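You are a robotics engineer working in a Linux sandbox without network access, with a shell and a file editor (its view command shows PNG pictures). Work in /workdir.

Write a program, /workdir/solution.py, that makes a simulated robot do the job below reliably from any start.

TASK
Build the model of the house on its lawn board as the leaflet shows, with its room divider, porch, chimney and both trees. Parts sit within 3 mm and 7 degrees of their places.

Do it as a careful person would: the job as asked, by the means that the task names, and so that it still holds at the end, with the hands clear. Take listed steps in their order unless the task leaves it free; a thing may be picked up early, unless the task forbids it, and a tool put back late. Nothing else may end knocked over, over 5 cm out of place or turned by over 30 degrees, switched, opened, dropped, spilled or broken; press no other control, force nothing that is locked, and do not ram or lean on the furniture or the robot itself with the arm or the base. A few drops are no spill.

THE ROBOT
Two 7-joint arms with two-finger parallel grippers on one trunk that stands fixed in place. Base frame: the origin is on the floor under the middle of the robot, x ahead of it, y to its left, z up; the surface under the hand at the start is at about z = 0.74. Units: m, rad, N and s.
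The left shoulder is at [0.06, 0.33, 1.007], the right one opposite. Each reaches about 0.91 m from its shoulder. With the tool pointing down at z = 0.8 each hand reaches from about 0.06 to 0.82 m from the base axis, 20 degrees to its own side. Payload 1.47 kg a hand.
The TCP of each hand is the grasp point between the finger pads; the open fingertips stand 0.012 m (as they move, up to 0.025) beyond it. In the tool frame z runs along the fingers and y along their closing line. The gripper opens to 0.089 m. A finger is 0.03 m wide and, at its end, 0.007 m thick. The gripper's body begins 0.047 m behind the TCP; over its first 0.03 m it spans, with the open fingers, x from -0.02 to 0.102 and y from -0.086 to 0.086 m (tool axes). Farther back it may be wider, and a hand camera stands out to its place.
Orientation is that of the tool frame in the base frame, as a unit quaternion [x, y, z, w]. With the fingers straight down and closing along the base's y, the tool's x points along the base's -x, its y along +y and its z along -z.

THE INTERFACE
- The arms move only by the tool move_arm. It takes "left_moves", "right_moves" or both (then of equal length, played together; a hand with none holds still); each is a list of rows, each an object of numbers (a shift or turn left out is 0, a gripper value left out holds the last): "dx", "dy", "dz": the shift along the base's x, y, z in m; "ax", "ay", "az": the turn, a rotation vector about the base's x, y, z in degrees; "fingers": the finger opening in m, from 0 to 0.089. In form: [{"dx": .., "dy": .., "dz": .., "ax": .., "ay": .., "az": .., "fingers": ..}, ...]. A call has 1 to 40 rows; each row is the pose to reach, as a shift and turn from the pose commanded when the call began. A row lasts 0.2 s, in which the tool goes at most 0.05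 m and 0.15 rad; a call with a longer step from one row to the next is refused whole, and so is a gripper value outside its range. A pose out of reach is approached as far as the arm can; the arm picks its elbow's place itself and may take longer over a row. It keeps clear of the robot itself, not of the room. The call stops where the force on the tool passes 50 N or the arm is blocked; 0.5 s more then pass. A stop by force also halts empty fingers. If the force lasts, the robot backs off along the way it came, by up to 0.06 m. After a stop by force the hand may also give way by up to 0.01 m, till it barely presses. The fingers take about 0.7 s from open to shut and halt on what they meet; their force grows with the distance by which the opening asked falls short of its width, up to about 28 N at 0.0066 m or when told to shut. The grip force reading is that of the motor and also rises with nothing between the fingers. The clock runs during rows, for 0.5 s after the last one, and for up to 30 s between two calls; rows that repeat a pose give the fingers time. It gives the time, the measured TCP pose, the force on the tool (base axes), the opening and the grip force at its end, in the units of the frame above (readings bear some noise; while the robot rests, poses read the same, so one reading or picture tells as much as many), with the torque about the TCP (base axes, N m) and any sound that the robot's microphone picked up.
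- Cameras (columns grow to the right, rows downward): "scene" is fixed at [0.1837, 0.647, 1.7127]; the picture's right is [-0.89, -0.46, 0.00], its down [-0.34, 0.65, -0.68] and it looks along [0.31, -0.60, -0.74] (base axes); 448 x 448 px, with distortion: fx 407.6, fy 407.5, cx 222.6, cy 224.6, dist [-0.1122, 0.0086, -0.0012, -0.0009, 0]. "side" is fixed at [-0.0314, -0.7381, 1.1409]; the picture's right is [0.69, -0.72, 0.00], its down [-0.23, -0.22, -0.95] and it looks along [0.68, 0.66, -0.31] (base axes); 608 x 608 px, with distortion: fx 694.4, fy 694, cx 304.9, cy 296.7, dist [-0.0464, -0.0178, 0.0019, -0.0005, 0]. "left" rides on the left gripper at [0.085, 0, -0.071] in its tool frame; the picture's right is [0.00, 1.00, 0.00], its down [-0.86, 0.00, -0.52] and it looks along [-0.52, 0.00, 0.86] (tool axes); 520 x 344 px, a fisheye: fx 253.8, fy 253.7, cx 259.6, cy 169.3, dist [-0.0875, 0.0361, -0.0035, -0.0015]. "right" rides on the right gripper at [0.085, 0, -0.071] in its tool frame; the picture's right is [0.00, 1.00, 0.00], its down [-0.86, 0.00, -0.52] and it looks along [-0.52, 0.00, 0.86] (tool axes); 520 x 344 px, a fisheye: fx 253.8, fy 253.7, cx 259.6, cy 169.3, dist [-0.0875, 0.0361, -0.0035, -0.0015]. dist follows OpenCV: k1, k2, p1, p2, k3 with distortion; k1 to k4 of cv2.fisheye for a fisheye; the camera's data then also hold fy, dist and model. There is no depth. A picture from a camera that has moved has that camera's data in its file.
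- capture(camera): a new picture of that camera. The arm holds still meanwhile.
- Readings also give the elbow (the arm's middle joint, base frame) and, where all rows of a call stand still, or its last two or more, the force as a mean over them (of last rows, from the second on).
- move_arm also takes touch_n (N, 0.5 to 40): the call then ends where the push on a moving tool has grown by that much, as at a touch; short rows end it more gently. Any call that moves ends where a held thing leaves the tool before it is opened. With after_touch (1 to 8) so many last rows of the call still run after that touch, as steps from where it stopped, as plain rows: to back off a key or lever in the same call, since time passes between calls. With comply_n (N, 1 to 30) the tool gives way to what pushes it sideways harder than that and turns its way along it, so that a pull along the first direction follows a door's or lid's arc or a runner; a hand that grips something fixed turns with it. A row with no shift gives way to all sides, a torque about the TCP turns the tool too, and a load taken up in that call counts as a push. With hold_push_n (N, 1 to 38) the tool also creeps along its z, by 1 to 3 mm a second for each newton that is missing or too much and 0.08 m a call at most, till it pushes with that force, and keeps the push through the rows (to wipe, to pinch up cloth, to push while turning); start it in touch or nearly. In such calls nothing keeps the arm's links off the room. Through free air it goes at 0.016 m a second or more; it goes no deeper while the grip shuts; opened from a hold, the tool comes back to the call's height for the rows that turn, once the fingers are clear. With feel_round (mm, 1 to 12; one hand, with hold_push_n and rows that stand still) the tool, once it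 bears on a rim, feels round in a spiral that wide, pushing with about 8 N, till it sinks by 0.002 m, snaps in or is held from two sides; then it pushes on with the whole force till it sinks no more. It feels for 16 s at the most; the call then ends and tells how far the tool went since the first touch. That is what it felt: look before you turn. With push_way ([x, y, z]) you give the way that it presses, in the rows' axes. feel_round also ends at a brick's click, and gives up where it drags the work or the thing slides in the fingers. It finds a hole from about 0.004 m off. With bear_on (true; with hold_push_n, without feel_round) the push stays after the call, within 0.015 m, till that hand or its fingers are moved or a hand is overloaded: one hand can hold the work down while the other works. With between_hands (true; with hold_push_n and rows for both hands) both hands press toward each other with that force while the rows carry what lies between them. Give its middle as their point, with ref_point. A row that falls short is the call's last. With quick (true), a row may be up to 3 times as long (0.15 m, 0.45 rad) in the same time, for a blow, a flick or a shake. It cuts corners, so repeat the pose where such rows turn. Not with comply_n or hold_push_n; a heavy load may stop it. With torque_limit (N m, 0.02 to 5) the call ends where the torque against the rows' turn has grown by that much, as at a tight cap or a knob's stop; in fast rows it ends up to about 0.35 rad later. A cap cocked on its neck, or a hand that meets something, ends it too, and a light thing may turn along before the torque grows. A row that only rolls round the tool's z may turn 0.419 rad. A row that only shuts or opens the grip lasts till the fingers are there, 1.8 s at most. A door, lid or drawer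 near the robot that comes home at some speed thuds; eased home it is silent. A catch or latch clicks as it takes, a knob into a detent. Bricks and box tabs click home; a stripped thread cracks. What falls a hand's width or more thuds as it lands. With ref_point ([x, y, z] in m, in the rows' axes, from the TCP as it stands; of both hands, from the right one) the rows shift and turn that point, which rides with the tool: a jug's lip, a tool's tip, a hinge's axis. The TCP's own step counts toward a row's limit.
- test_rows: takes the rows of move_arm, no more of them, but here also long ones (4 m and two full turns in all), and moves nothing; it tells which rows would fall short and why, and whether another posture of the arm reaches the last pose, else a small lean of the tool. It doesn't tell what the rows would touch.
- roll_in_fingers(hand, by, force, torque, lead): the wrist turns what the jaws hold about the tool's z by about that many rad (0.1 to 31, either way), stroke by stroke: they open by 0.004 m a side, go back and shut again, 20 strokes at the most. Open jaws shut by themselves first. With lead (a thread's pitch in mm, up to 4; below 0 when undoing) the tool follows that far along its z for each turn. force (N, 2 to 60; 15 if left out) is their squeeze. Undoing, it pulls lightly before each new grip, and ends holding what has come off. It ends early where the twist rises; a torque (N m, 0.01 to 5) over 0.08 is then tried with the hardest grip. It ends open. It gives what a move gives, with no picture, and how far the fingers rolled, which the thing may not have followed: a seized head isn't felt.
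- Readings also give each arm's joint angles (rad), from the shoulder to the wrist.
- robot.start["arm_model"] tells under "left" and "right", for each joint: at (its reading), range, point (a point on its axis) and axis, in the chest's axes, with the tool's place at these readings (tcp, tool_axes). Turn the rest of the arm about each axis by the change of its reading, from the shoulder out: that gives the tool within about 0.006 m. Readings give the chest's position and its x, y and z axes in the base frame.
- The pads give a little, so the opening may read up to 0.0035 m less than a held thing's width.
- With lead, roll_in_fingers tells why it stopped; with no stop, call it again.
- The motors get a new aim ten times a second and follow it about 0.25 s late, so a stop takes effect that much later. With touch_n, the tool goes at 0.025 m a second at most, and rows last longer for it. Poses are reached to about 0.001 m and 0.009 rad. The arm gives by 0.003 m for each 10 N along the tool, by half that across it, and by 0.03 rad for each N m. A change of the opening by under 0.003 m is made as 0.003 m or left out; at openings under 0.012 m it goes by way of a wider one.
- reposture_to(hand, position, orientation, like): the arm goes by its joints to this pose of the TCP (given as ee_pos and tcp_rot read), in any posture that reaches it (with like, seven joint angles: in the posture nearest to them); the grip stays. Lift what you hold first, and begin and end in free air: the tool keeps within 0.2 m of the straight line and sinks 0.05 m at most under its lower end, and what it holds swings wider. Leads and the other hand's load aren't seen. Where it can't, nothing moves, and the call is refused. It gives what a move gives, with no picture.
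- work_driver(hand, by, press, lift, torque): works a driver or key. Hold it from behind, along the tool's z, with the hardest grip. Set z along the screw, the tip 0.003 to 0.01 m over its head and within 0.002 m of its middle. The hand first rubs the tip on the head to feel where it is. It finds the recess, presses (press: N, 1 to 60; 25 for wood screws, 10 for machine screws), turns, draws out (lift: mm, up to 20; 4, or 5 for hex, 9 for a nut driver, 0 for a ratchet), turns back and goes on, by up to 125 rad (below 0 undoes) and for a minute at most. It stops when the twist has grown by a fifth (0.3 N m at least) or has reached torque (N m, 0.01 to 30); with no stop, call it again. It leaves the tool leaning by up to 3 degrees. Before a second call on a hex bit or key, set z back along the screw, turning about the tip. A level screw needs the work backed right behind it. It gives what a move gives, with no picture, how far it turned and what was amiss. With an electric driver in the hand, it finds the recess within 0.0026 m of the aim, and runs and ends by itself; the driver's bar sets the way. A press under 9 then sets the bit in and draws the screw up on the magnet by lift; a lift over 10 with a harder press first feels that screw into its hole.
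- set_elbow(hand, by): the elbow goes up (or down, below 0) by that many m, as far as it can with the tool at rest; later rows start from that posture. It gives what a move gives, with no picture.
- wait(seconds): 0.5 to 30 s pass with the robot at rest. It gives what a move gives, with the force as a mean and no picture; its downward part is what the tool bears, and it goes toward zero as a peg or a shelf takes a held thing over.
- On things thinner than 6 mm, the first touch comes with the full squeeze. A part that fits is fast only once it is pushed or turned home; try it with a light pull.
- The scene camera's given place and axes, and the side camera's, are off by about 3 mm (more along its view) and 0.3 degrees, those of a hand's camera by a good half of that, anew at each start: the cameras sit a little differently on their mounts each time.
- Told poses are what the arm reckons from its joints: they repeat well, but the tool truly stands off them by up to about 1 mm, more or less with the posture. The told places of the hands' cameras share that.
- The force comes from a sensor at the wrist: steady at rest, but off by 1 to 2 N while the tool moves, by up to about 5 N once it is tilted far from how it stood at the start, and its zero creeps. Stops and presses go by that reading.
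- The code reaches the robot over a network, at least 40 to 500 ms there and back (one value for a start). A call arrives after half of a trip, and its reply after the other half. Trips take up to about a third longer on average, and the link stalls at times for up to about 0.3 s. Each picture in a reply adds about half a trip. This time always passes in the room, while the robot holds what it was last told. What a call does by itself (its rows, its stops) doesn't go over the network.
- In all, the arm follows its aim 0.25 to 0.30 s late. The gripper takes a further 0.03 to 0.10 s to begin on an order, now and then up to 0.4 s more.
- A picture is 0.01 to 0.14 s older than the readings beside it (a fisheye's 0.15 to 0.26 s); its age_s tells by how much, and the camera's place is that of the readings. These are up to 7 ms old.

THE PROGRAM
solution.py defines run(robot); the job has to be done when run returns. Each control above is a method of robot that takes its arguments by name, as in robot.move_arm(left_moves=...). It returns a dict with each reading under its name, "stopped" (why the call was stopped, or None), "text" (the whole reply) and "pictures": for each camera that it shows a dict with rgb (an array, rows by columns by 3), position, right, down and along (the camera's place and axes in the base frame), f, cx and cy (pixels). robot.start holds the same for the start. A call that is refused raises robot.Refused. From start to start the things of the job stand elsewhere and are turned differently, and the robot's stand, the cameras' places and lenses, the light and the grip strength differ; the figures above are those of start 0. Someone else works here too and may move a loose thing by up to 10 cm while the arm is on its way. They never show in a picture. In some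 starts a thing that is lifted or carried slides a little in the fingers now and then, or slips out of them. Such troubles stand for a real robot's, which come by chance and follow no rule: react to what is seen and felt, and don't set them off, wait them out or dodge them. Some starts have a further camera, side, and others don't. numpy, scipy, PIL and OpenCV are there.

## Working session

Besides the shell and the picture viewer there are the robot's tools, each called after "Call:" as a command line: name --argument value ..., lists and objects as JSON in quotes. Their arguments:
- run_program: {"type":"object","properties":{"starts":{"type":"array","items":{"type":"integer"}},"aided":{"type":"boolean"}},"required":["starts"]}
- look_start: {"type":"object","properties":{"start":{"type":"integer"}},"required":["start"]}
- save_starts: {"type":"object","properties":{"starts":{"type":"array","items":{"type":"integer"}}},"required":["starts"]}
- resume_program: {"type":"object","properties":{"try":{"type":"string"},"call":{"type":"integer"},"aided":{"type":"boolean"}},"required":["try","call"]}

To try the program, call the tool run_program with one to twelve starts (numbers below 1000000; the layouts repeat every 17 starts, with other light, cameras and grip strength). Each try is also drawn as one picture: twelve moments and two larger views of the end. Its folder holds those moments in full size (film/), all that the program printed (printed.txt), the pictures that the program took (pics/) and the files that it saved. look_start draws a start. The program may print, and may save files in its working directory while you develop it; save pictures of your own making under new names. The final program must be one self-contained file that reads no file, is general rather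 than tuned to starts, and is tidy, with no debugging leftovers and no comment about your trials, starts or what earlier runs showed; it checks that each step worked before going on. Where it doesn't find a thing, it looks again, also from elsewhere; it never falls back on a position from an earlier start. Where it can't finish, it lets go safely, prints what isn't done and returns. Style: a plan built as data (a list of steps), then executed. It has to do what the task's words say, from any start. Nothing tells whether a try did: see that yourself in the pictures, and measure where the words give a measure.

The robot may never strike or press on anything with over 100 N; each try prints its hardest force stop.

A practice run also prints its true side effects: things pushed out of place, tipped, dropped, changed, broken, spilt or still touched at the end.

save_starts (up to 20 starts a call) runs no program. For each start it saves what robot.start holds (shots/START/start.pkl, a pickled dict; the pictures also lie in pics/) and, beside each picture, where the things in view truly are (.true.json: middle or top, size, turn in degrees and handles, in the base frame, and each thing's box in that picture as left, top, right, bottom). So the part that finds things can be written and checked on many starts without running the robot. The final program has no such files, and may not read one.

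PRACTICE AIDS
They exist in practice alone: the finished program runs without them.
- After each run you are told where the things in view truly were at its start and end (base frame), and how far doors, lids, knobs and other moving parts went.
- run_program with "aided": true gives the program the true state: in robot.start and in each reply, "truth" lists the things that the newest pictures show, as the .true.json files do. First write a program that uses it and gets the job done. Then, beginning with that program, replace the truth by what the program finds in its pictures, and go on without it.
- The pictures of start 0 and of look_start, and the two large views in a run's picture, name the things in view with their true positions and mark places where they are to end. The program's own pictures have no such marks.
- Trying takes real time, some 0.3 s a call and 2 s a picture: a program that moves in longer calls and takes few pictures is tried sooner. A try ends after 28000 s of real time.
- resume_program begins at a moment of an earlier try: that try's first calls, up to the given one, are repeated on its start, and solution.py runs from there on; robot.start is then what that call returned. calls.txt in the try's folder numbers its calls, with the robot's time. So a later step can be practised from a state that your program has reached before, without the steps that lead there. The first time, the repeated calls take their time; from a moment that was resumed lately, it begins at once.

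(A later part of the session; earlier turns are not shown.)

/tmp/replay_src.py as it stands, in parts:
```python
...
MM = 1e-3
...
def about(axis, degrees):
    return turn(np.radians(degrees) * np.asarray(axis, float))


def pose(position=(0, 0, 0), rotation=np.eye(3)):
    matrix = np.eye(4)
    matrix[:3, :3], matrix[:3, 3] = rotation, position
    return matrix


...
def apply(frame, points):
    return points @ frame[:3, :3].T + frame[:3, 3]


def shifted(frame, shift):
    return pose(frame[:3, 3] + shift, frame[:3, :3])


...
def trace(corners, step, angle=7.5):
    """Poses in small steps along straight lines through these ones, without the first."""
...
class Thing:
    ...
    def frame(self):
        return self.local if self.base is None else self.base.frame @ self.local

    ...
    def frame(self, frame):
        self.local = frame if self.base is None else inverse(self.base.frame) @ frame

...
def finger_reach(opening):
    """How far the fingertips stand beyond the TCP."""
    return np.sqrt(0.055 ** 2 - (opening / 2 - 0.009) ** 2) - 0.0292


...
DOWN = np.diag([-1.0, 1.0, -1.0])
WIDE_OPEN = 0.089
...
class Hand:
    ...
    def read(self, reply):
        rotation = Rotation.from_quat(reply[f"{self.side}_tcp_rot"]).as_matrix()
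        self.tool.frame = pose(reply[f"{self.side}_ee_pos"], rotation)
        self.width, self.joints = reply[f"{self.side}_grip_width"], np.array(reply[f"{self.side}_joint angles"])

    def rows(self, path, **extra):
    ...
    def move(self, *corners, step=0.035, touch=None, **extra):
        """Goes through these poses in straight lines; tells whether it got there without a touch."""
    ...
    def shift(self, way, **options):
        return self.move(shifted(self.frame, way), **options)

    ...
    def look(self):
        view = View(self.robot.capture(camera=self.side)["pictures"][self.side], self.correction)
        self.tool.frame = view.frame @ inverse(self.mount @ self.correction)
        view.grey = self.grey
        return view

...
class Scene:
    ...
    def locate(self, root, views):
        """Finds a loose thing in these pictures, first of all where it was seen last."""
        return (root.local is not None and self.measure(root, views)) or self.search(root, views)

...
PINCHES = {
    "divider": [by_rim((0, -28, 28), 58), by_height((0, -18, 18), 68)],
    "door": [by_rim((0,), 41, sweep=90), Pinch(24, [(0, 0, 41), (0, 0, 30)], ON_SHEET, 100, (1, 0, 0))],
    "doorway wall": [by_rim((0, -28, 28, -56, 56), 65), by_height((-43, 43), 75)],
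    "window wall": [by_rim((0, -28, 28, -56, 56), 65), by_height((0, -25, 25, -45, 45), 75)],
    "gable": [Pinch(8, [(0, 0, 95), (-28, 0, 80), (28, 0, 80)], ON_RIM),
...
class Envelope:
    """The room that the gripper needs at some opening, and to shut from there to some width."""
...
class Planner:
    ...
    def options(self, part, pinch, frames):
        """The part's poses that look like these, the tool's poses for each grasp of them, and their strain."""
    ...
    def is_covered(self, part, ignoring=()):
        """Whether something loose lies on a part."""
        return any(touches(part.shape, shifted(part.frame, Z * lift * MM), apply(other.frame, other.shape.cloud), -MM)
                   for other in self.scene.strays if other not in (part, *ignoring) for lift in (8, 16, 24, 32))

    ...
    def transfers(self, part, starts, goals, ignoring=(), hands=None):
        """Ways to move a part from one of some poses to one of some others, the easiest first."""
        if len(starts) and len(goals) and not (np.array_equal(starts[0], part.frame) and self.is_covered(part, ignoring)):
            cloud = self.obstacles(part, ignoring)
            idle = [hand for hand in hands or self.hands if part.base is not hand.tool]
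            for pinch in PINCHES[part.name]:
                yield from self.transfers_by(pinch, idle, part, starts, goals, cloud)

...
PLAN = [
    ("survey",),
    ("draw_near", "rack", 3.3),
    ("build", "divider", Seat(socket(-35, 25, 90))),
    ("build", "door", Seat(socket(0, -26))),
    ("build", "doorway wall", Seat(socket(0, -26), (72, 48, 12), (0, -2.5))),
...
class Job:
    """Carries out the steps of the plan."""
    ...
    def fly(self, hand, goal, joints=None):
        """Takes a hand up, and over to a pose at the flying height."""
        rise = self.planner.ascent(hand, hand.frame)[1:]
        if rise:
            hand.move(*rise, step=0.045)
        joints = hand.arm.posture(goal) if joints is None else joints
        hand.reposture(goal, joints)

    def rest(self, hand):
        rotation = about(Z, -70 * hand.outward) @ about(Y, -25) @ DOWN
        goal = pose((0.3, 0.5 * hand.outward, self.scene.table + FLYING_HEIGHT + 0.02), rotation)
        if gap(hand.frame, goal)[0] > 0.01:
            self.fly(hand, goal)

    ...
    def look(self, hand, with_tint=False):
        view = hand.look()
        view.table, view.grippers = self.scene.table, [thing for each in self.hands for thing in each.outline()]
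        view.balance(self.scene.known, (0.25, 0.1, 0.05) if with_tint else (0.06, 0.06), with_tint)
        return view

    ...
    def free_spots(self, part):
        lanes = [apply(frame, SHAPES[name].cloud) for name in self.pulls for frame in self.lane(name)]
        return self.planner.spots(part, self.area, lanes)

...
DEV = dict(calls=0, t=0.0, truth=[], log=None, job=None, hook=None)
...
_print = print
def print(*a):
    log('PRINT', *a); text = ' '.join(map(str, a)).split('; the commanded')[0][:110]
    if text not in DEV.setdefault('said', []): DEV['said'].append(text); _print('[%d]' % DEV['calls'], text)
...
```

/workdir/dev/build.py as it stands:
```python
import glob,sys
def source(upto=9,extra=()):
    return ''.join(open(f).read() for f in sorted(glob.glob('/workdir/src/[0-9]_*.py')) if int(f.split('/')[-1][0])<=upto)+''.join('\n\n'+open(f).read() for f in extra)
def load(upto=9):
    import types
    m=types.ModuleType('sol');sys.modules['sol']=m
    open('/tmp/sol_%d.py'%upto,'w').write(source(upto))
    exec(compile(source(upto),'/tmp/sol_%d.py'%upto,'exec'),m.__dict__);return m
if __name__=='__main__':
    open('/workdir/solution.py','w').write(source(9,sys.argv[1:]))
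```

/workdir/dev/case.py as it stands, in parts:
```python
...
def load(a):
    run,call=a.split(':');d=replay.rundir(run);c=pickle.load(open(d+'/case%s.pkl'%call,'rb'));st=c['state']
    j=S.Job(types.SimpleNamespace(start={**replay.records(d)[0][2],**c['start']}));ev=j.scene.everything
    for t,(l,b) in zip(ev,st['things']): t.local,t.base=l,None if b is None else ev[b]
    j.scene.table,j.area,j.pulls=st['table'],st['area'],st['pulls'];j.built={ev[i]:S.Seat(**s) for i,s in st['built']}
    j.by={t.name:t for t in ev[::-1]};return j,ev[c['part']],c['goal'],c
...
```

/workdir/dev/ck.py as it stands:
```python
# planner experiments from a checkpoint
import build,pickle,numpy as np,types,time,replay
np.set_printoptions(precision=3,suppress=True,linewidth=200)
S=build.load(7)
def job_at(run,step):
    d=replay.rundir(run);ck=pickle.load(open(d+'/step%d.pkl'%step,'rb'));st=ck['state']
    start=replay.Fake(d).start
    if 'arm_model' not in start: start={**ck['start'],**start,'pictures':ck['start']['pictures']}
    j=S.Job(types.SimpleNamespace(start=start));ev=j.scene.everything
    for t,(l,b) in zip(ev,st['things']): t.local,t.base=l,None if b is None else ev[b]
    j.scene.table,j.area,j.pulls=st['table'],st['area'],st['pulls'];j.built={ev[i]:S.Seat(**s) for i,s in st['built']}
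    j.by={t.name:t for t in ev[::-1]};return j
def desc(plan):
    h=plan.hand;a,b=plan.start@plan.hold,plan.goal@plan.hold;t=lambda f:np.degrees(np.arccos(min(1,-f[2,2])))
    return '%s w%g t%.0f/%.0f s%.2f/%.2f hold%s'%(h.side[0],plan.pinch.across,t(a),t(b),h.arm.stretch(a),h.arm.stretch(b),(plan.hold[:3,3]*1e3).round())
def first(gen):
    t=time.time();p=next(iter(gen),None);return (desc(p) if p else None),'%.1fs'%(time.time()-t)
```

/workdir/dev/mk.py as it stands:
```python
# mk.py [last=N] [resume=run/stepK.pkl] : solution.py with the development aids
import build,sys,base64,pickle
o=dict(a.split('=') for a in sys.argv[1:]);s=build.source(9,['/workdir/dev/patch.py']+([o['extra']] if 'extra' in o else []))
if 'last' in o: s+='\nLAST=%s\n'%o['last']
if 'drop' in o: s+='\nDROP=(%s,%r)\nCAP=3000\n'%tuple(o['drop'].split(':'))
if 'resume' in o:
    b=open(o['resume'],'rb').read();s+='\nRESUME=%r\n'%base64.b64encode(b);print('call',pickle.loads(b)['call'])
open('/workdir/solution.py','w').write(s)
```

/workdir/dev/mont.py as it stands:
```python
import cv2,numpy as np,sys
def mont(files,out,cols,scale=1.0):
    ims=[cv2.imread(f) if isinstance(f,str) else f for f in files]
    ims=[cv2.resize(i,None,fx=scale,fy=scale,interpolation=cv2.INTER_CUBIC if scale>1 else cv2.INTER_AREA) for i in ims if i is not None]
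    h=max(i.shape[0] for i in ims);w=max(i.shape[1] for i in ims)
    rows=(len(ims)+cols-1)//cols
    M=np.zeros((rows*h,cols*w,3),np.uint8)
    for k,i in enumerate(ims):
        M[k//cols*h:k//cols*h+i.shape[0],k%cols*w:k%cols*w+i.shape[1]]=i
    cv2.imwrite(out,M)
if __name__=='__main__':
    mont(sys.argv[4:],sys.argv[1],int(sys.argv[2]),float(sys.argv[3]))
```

View /workdir/view/a.png

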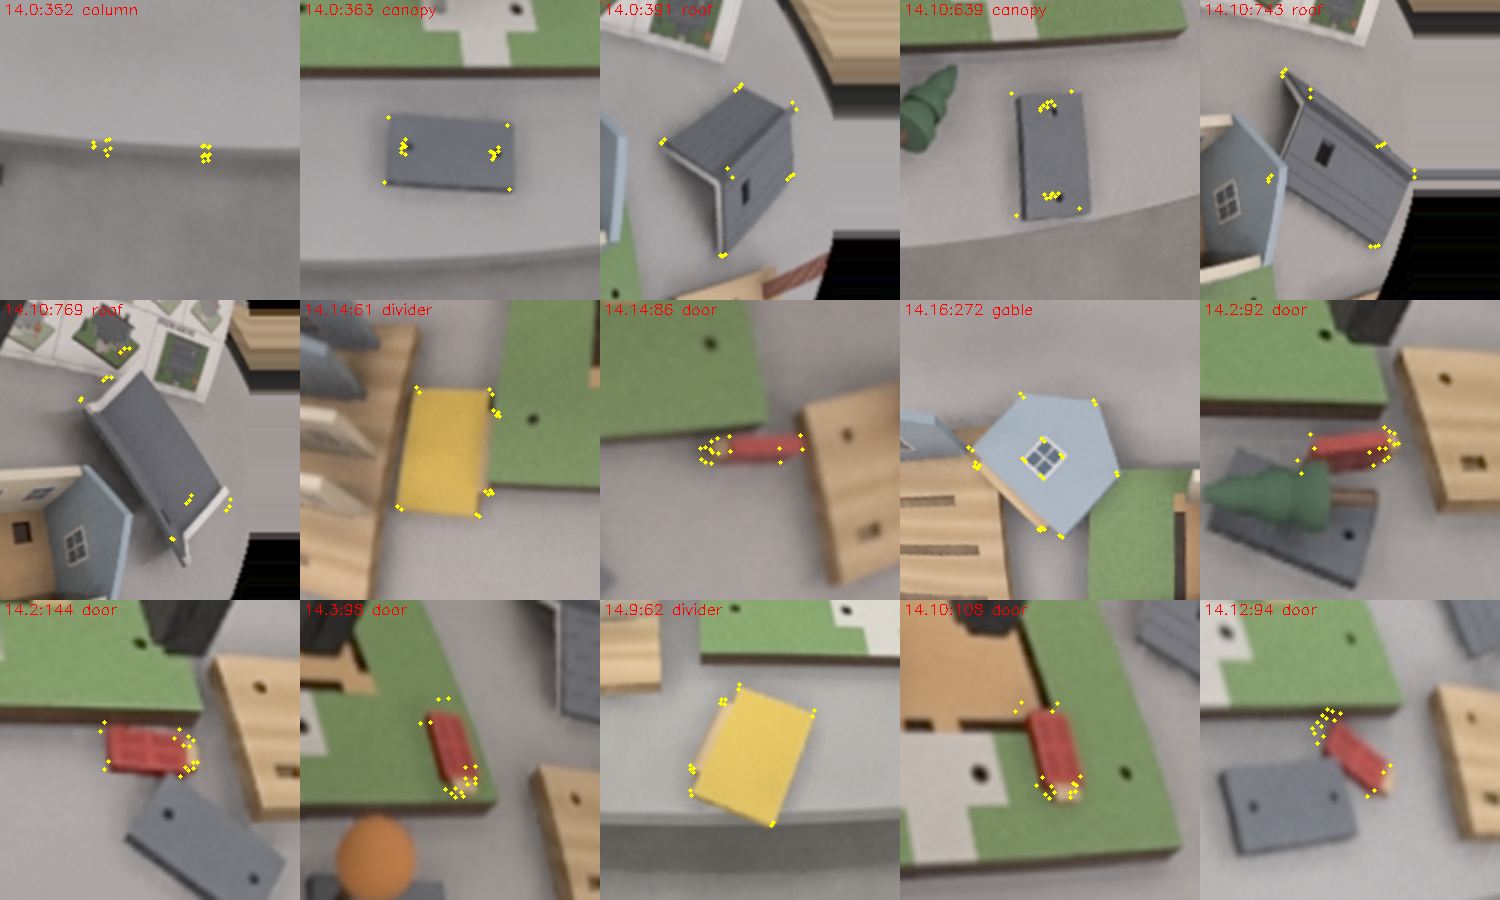

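```bash
cd /workdir/dev; export OMP_NUM_THREADS=1 OPENBLAS_NUM_THREADS=1; python3 -c "import mujoco" 2>&1 | tail -1; cat > x.py <<'E'
from case import *
import itertools
for a in ['14.3:98','14.10:108']:
    j,part,goal,c=load(a);pl=j.planner
    print(a,'covered',pl.is_covered(part),part.frame[:3,2])
    print(' direct',first(pl.transfers(part,[part.frame],[goal])))
    print(' lift',first(pl.transfers(part,[part.frame],[S.shifted(part.frame,0.2*S.Z-[.1,0,0])])))
    sp=j.free_spots(part);print(' spots',len(sp))
    print(' to spot',first(pl.transfers(part,[part.frame],sp[:12])))
    for k in range(0,min(len(sp),48),12): print(' from spots',first(pl.transfers(part,sp[k:k+12],[goal])))
    pinch=S.PINCHES['door'][1];al,tools,cost=pl.options(part,pinch,[part.frame]);print(np.isfinite(cost).sum(),cost.shape)
    al,tools,c2=pl.options(part,pinch,[goal]);tot=cost.min(2)+c2.min(2);print(np.isfinite(tot).sum(),np.sort(tot.ravel())[:5])
E
python3 x.py
```

```text
14.3:98 covered False [0.997 0.071 0.027]
 direct (None, '0.2s')
 lift ('r w8 t2/2 s0.70/0.66 hold[-28.   0.  41.]', '0.1s')
 spots 180
 to spot (None, '0.0s')
 from spots (None, '0.0s')
 from spots (None, '0.1s')
 from spots (None, '0.2s')
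 from spots (None, '0.2s')
0 (2, 588, 2)
0 [inf inf inf inf inf]
14.10:108 covered False [1.    0.015 0.021]
 direct (None, '0.2s')
 lift ('r w24 t1/1 s0.68/0.64 hold[ 0. 24. 30.]', '0.3s')
 spots 180
 to spot ('r w24 t1/0 s0.68/0.46 hold[ 0. 24. 30.]', '0.1s')
 from spots ('r w24 t30/60 s0.30/0.52 hold[ 0. 27. 43.]', '0.2s')
 from spots ('l w24 t40/50 s0.94/0.63 hold[-0. 26. 47.]', '0.4s')
 from spots ('r w24 t40/50 s0.93/0.52 hold[-0. 26. 47.]', '0.4s')
 from spots ('r w24 t50/40 s0.85/0.54 hold[ 0. 25. 52.]', '0.3s')
400 (2, 588, 2)
56 [4.317 4.317 4.32  4.32  4.956]
```

```bash
cd /workdir/dev; export OMP_NUM_THREADS=1 OPENBLAS_NUM_THREADS=1; cat > ex7.py <<'E'
def tr(j, hand, name):
    j.look(hand); return [(t['centre'], t['yaw'], t['tilt']) for t in DEV['truth'] if t['name'] == name]
def experiment(j):
    part = next(p for p in j.scene.parts if p.name == 'canopy'); hand = j.hands[0]
    j.rest(j.hands[1])
    for width, force, way in ((0, 3, (0, 0.04)), (0, 6, (0, 0.04)), (0.03, 4, (0, 0.04)), (0.03, 8, (0, -0.04)), (0.0, 4, (0, -0.04))):
        tool = pose(part.middle + (0.005 + finger_reach(width) + 0.03) * Z, DOWN)
        if hand.frame[2, 3] > 0.95: j.fly(hand, shifted(tool, 0.2 * Z))
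        hand.move(tool, fingers=width)
        a = tr(j, hand, 'porch canopy'); j.scene.locate(part, [j.look(hand)])
        hand.shift(-0.04 * Z, step=0.004, touch=3)
        path = trace([hand.frame, shifted(hand.frame, (*way, 0))], 0.004)
        r = hand.robot.move_arm(**hand.rows(path), hold_push_n=force); hand.read(r); F = r['left_wrist_force']
        hand.shift(0.04 * Z); v = j.look(hand); j.scene.locate(part, [v])
        _print(width, force, way, F, a, tr(j, hand, 'porch canopy'), r['stopped'])
Job.experiment = experiment
PLAN[1:] = [('experiment',)]
E
python3 mk.py extra=ex7.py
```

```text
(no output)
```

Call:
run_program --starts '[0]' --aided true

```text
start 0: the program ran to its end; ended at 121 s after 64 calls; force stops 0; side effects: none; picture: runs/015_start0/film.png
truly, at the start (base frame, m): room divider middle [0.603, 0.296, 0.784], turned -92.0 degrees; doorway wall middle [0.647, 0.295, 0.788], turned -92.0 degrees; window wall middle [0.691, 0.293, 0.788], turned -92.0 degrees; gable wall middle [0.735, 0.291, 0.806], turned -92.0 degrees; gable wall middle [0.779, 0.289, 0.806], turned -92.0 degrees; model door middle [0.482, -0.214, 0.777], turned -90.0 degrees; porch column middle [0.482, -0.27, 0.782], turned -90.0 degrees; porch column middle [0.482, -0.326, 0.782], turned -90.0 degrees; model fir middle [0.441, -0.135, 0.755], turned -34.0 degrees; model maple middle [0.464, -0.421, 0.772], turned 47.0 degrees; model chimney middle [0.538, -0.326, 0.818], turned -90.0 degrees; porch canopy middle [0.476, 0.026, 0.745], turned -96.0 degrees; model roof middle [0.682, -0.34, 0.771], turned 111.0 degrees; small parts holder middle [0.51, -0.27, 0.749], turned -90.0 degrees; lawn board middle [0.63, 0.0, 0.75], turned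 -90.0 degrees
truly, at the end (base frame, m): room divider middle [0.603, 0.296, 0.784], turned -92.0 degrees; doorway wall middle [0.647, 0.295, 0.788], turned -92.0 degrees; window wall middle [0.691, 0.293, 0.788], turned -92.0 degrees; gable wall middle [0.735, 0.291, 0.806], turned -92.0 degrees; gable wall middle [0.779, 0.289, 0.806], turned -92.0 degrees; model door middle [0.482, -0.214, 0.777], turned -90.0 degrees; porch column middle [0.482, -0.27, 0.782], turned -90.0 degrees; porch column middle [0.482, -0.326, 0.782], turned -90.0 degrees; model fir middle [0.441, -0.135, 0.755], turned -34.0 degrees; model maple middle [0.464, -0.421, 0.772], turned 47.0 degrees; model chimney middle [0.538, -0.326, 0.818], turned -90.0 degrees; porch canopy middle [0.48, 0.059, 0.745], turned -96.0 degrees; model roof middle [0.682, -0.34, 0.771], turned 111.0 degrees; lawn board middle [0.63, 0.0, 0.75], turned -90.0 degrees; wall holder middle [0.691, 0.293, 0.749], turned -92.0 degrees; small parts holder middle [0.51, -0.27, 0.749], turned -90.0 degrees
0 3 (0, 0.04) [-0.1, -0.5, 2.6] [([0.476, 0.026, 0.745], -96.0, 0)] [([0.478, 0.059, 0.745], -96.0, 0)] None
0 6 (0, 0.04) [0.1, -1.9, 6.2] [([0.478, 0.059, 0.745], -96.0, 0)] [([0.477, 0.098, 0.745], -96.0, 0)] None
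0.03 4 (0, 0.04) [-0.1, -1.2, 3.3] [([0.477, 0.098, 0.745], -96.0, 0)] [([0.478, 0.137, 0.745], -96.0, 0)] None
0.03 8 (0, -0.04) [0.3, 2.8, 9.1] [([0.478, 0.137, 0.745], -96.0, 0)] [([0.479, 0.098, 0.745], -96.0, 0)] None
0.0 4 (0, -0.04) [-0.3, 1.6, 3.6] [([0.479, 0.098, 0.745], -96.0, 0)] [([0.48, 0.059, 0.745], -96.0, 0)] None
[64] The house is built.
```

```bash
cd /workdir/dev; export OMP_NUM_THREADS=1 OPENBLAS_NUM_THREADS=1; cat > ex7.py <<'E'
def tr(j, hand, name):
    j.look(hand); return [(t['centre'], t['yaw'], t['tilt']) for t in DEV['truth'] if t['name'] == name]
def experiment(j):
    part = j.board; hand = j.hands[0]
    j.rest(j.hands[1])
    for u, lean, force, way, step in ((0, 0, 10, (0.04, 0), 0.004), (0, 0, 15, (-0.04, 0), 0.004), (0, 30, 15, (0.04, 0), 0.004), (0, 30, 15, (-0.04, 0), 0.004), (-0.06, 30, 15, (0.04, 0), 0.008), (0, 45, 15, (-0.04, 0), 0.004)):
        env = Envelope(WIDE_OPEN, 0, 0)
        tool = pose(apply(part.frame, np.array([u, -0.075, 0])), about(Y, -lean) @ DOWN)
        tips = apply(tool, np.array([(x, 0, finger_reach(WIDE_OPEN)) for x in (-0.013, 0.013)])); low = tips[tips[:, 2].argmin()] if lean else tips.mean(0)
        tool = shifted(tool, tool[:3, 3] - low + 0.03 * Z)
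        if hand.frame[2, 3] > 0.95: j.fly(hand, shifted(tool, 0.18 * Z))
        hand.move(tool, fingers=WIDE_OPEN)
        a = tr(j, hand, 'lawn board')
        hand.shift(-0.04 * Z, step=0.004, touch=3); z = hand.frame[:3, 3]
        path = trace([hand.frame, shifted(hand.frame, (*way, 0))], step)
        r = hand.robot.move_arm(**hand.rows([hand.frame] * 3 + path + path[-1:] * 2), hold_push_n=force, push_way=[0, 0, -1]); hand.read(r); F = r['left_wrist_force']; d = (hand.frame[:3, 3] - z) / MM
        hand.shift(0.04 * Z); v = j.look(hand); j.scene.locate(part, [v])
        _print(u, lean, force, way, F, d, a, tr(j, hand, 'lawn board'), r['stopped'])
Job.experiment = experiment
PLAN[1:] = [('experiment',)]
E
python3 mk.py extra=ex7.py
```

```text
(no output)
```

Call:
run_program --starts '[0]' --aided true

```text
start 0: the program ran to its end; ended at 85 s after 29 calls; force stops 0; side effects: none; picture: runs/016_start0/film.png
truly, at the start (base frame, m): room divider middle [0.603, 0.296, 0.784], turned -92.0 degrees; doorway wall middle [0.647, 0.295, 0.788], turned -92.0 degrees; window wall middle [0.691, 0.293, 0.788], turned -92.0 degrees; gable wall middle [0.735, 0.291, 0.806], turned -92.0 degrees; gable wall middle [0.779, 0.289, 0.806], turned -92.0 degrees; model door middle [0.482, -0.214, 0.777], turned -90.0 degrees; porch column middle [0.482, -0.27, 0.782], turned -90.0 degrees; porch column middle [0.482, -0.326, 0.782], turned -90.0 degrees; model fir middle [0.441, -0.135, 0.755], turned -34.0 degrees; model maple middle [0.464, -0.421, 0.772], turned 47.0 degrees; model chimney middle [0.538, -0.326, 0.818], turned -90.0 degrees; porch canopy middle [0.476, 0.026, 0.745], turned -96.0 degrees; model roof middle [0.682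, -0.34, 0.771], turned 111.0 degrees; small parts holder middle [0.51, -0.27, 0.749], turned -90.0 degrees; lawn board middle [0.63, 0.0, 0.75], turned -90.0 degrees
truly, at the end (base frame, m): room divider middle [0.603, 0.296, 0.784], turned -92.0 degrees; doorway wall middle [0.647, 0.295, 0.788], turned -92.0 degrees; window wall middle [0.691, 0.293, 0.788], turned -92.0 degrees; gable wall middle [0.735, 0.291, 0.806], turned -92.0 degrees; gable wall middle [0.779, 0.289, 0.806], turned -92.0 degrees; model door middle [0.482, -0.214, 0.777], turned -90.0 degrees; porch column middle [0.482, -0.27, 0.782], turned -90.0 degrees; porch column middle [0.482, -0.326, 0.782], turned -90.0 degrees; model fir middle [0.441, -0.135, 0.755], turned -34.0 degrees; model maple middle [0.464, -0.421, 0.772], turned 47.0 degrees; model chimney middle [0.538, -0.326, 0.818], turned -90.0 degrees; porch canopy middle [0.476, 0.026, 0.745], turned -96.0 degrees; model roof middle [0.682, -0.34, 0.771], turned 111.0 degrees; small parts holder middle [0.51, -0.27, 0.749], turned -90.0 degrees
[27] Stopped, because the left hand was stopped: stopped in row 3 (left hand): the held thing left the tool
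[27] Not done: experiment
```

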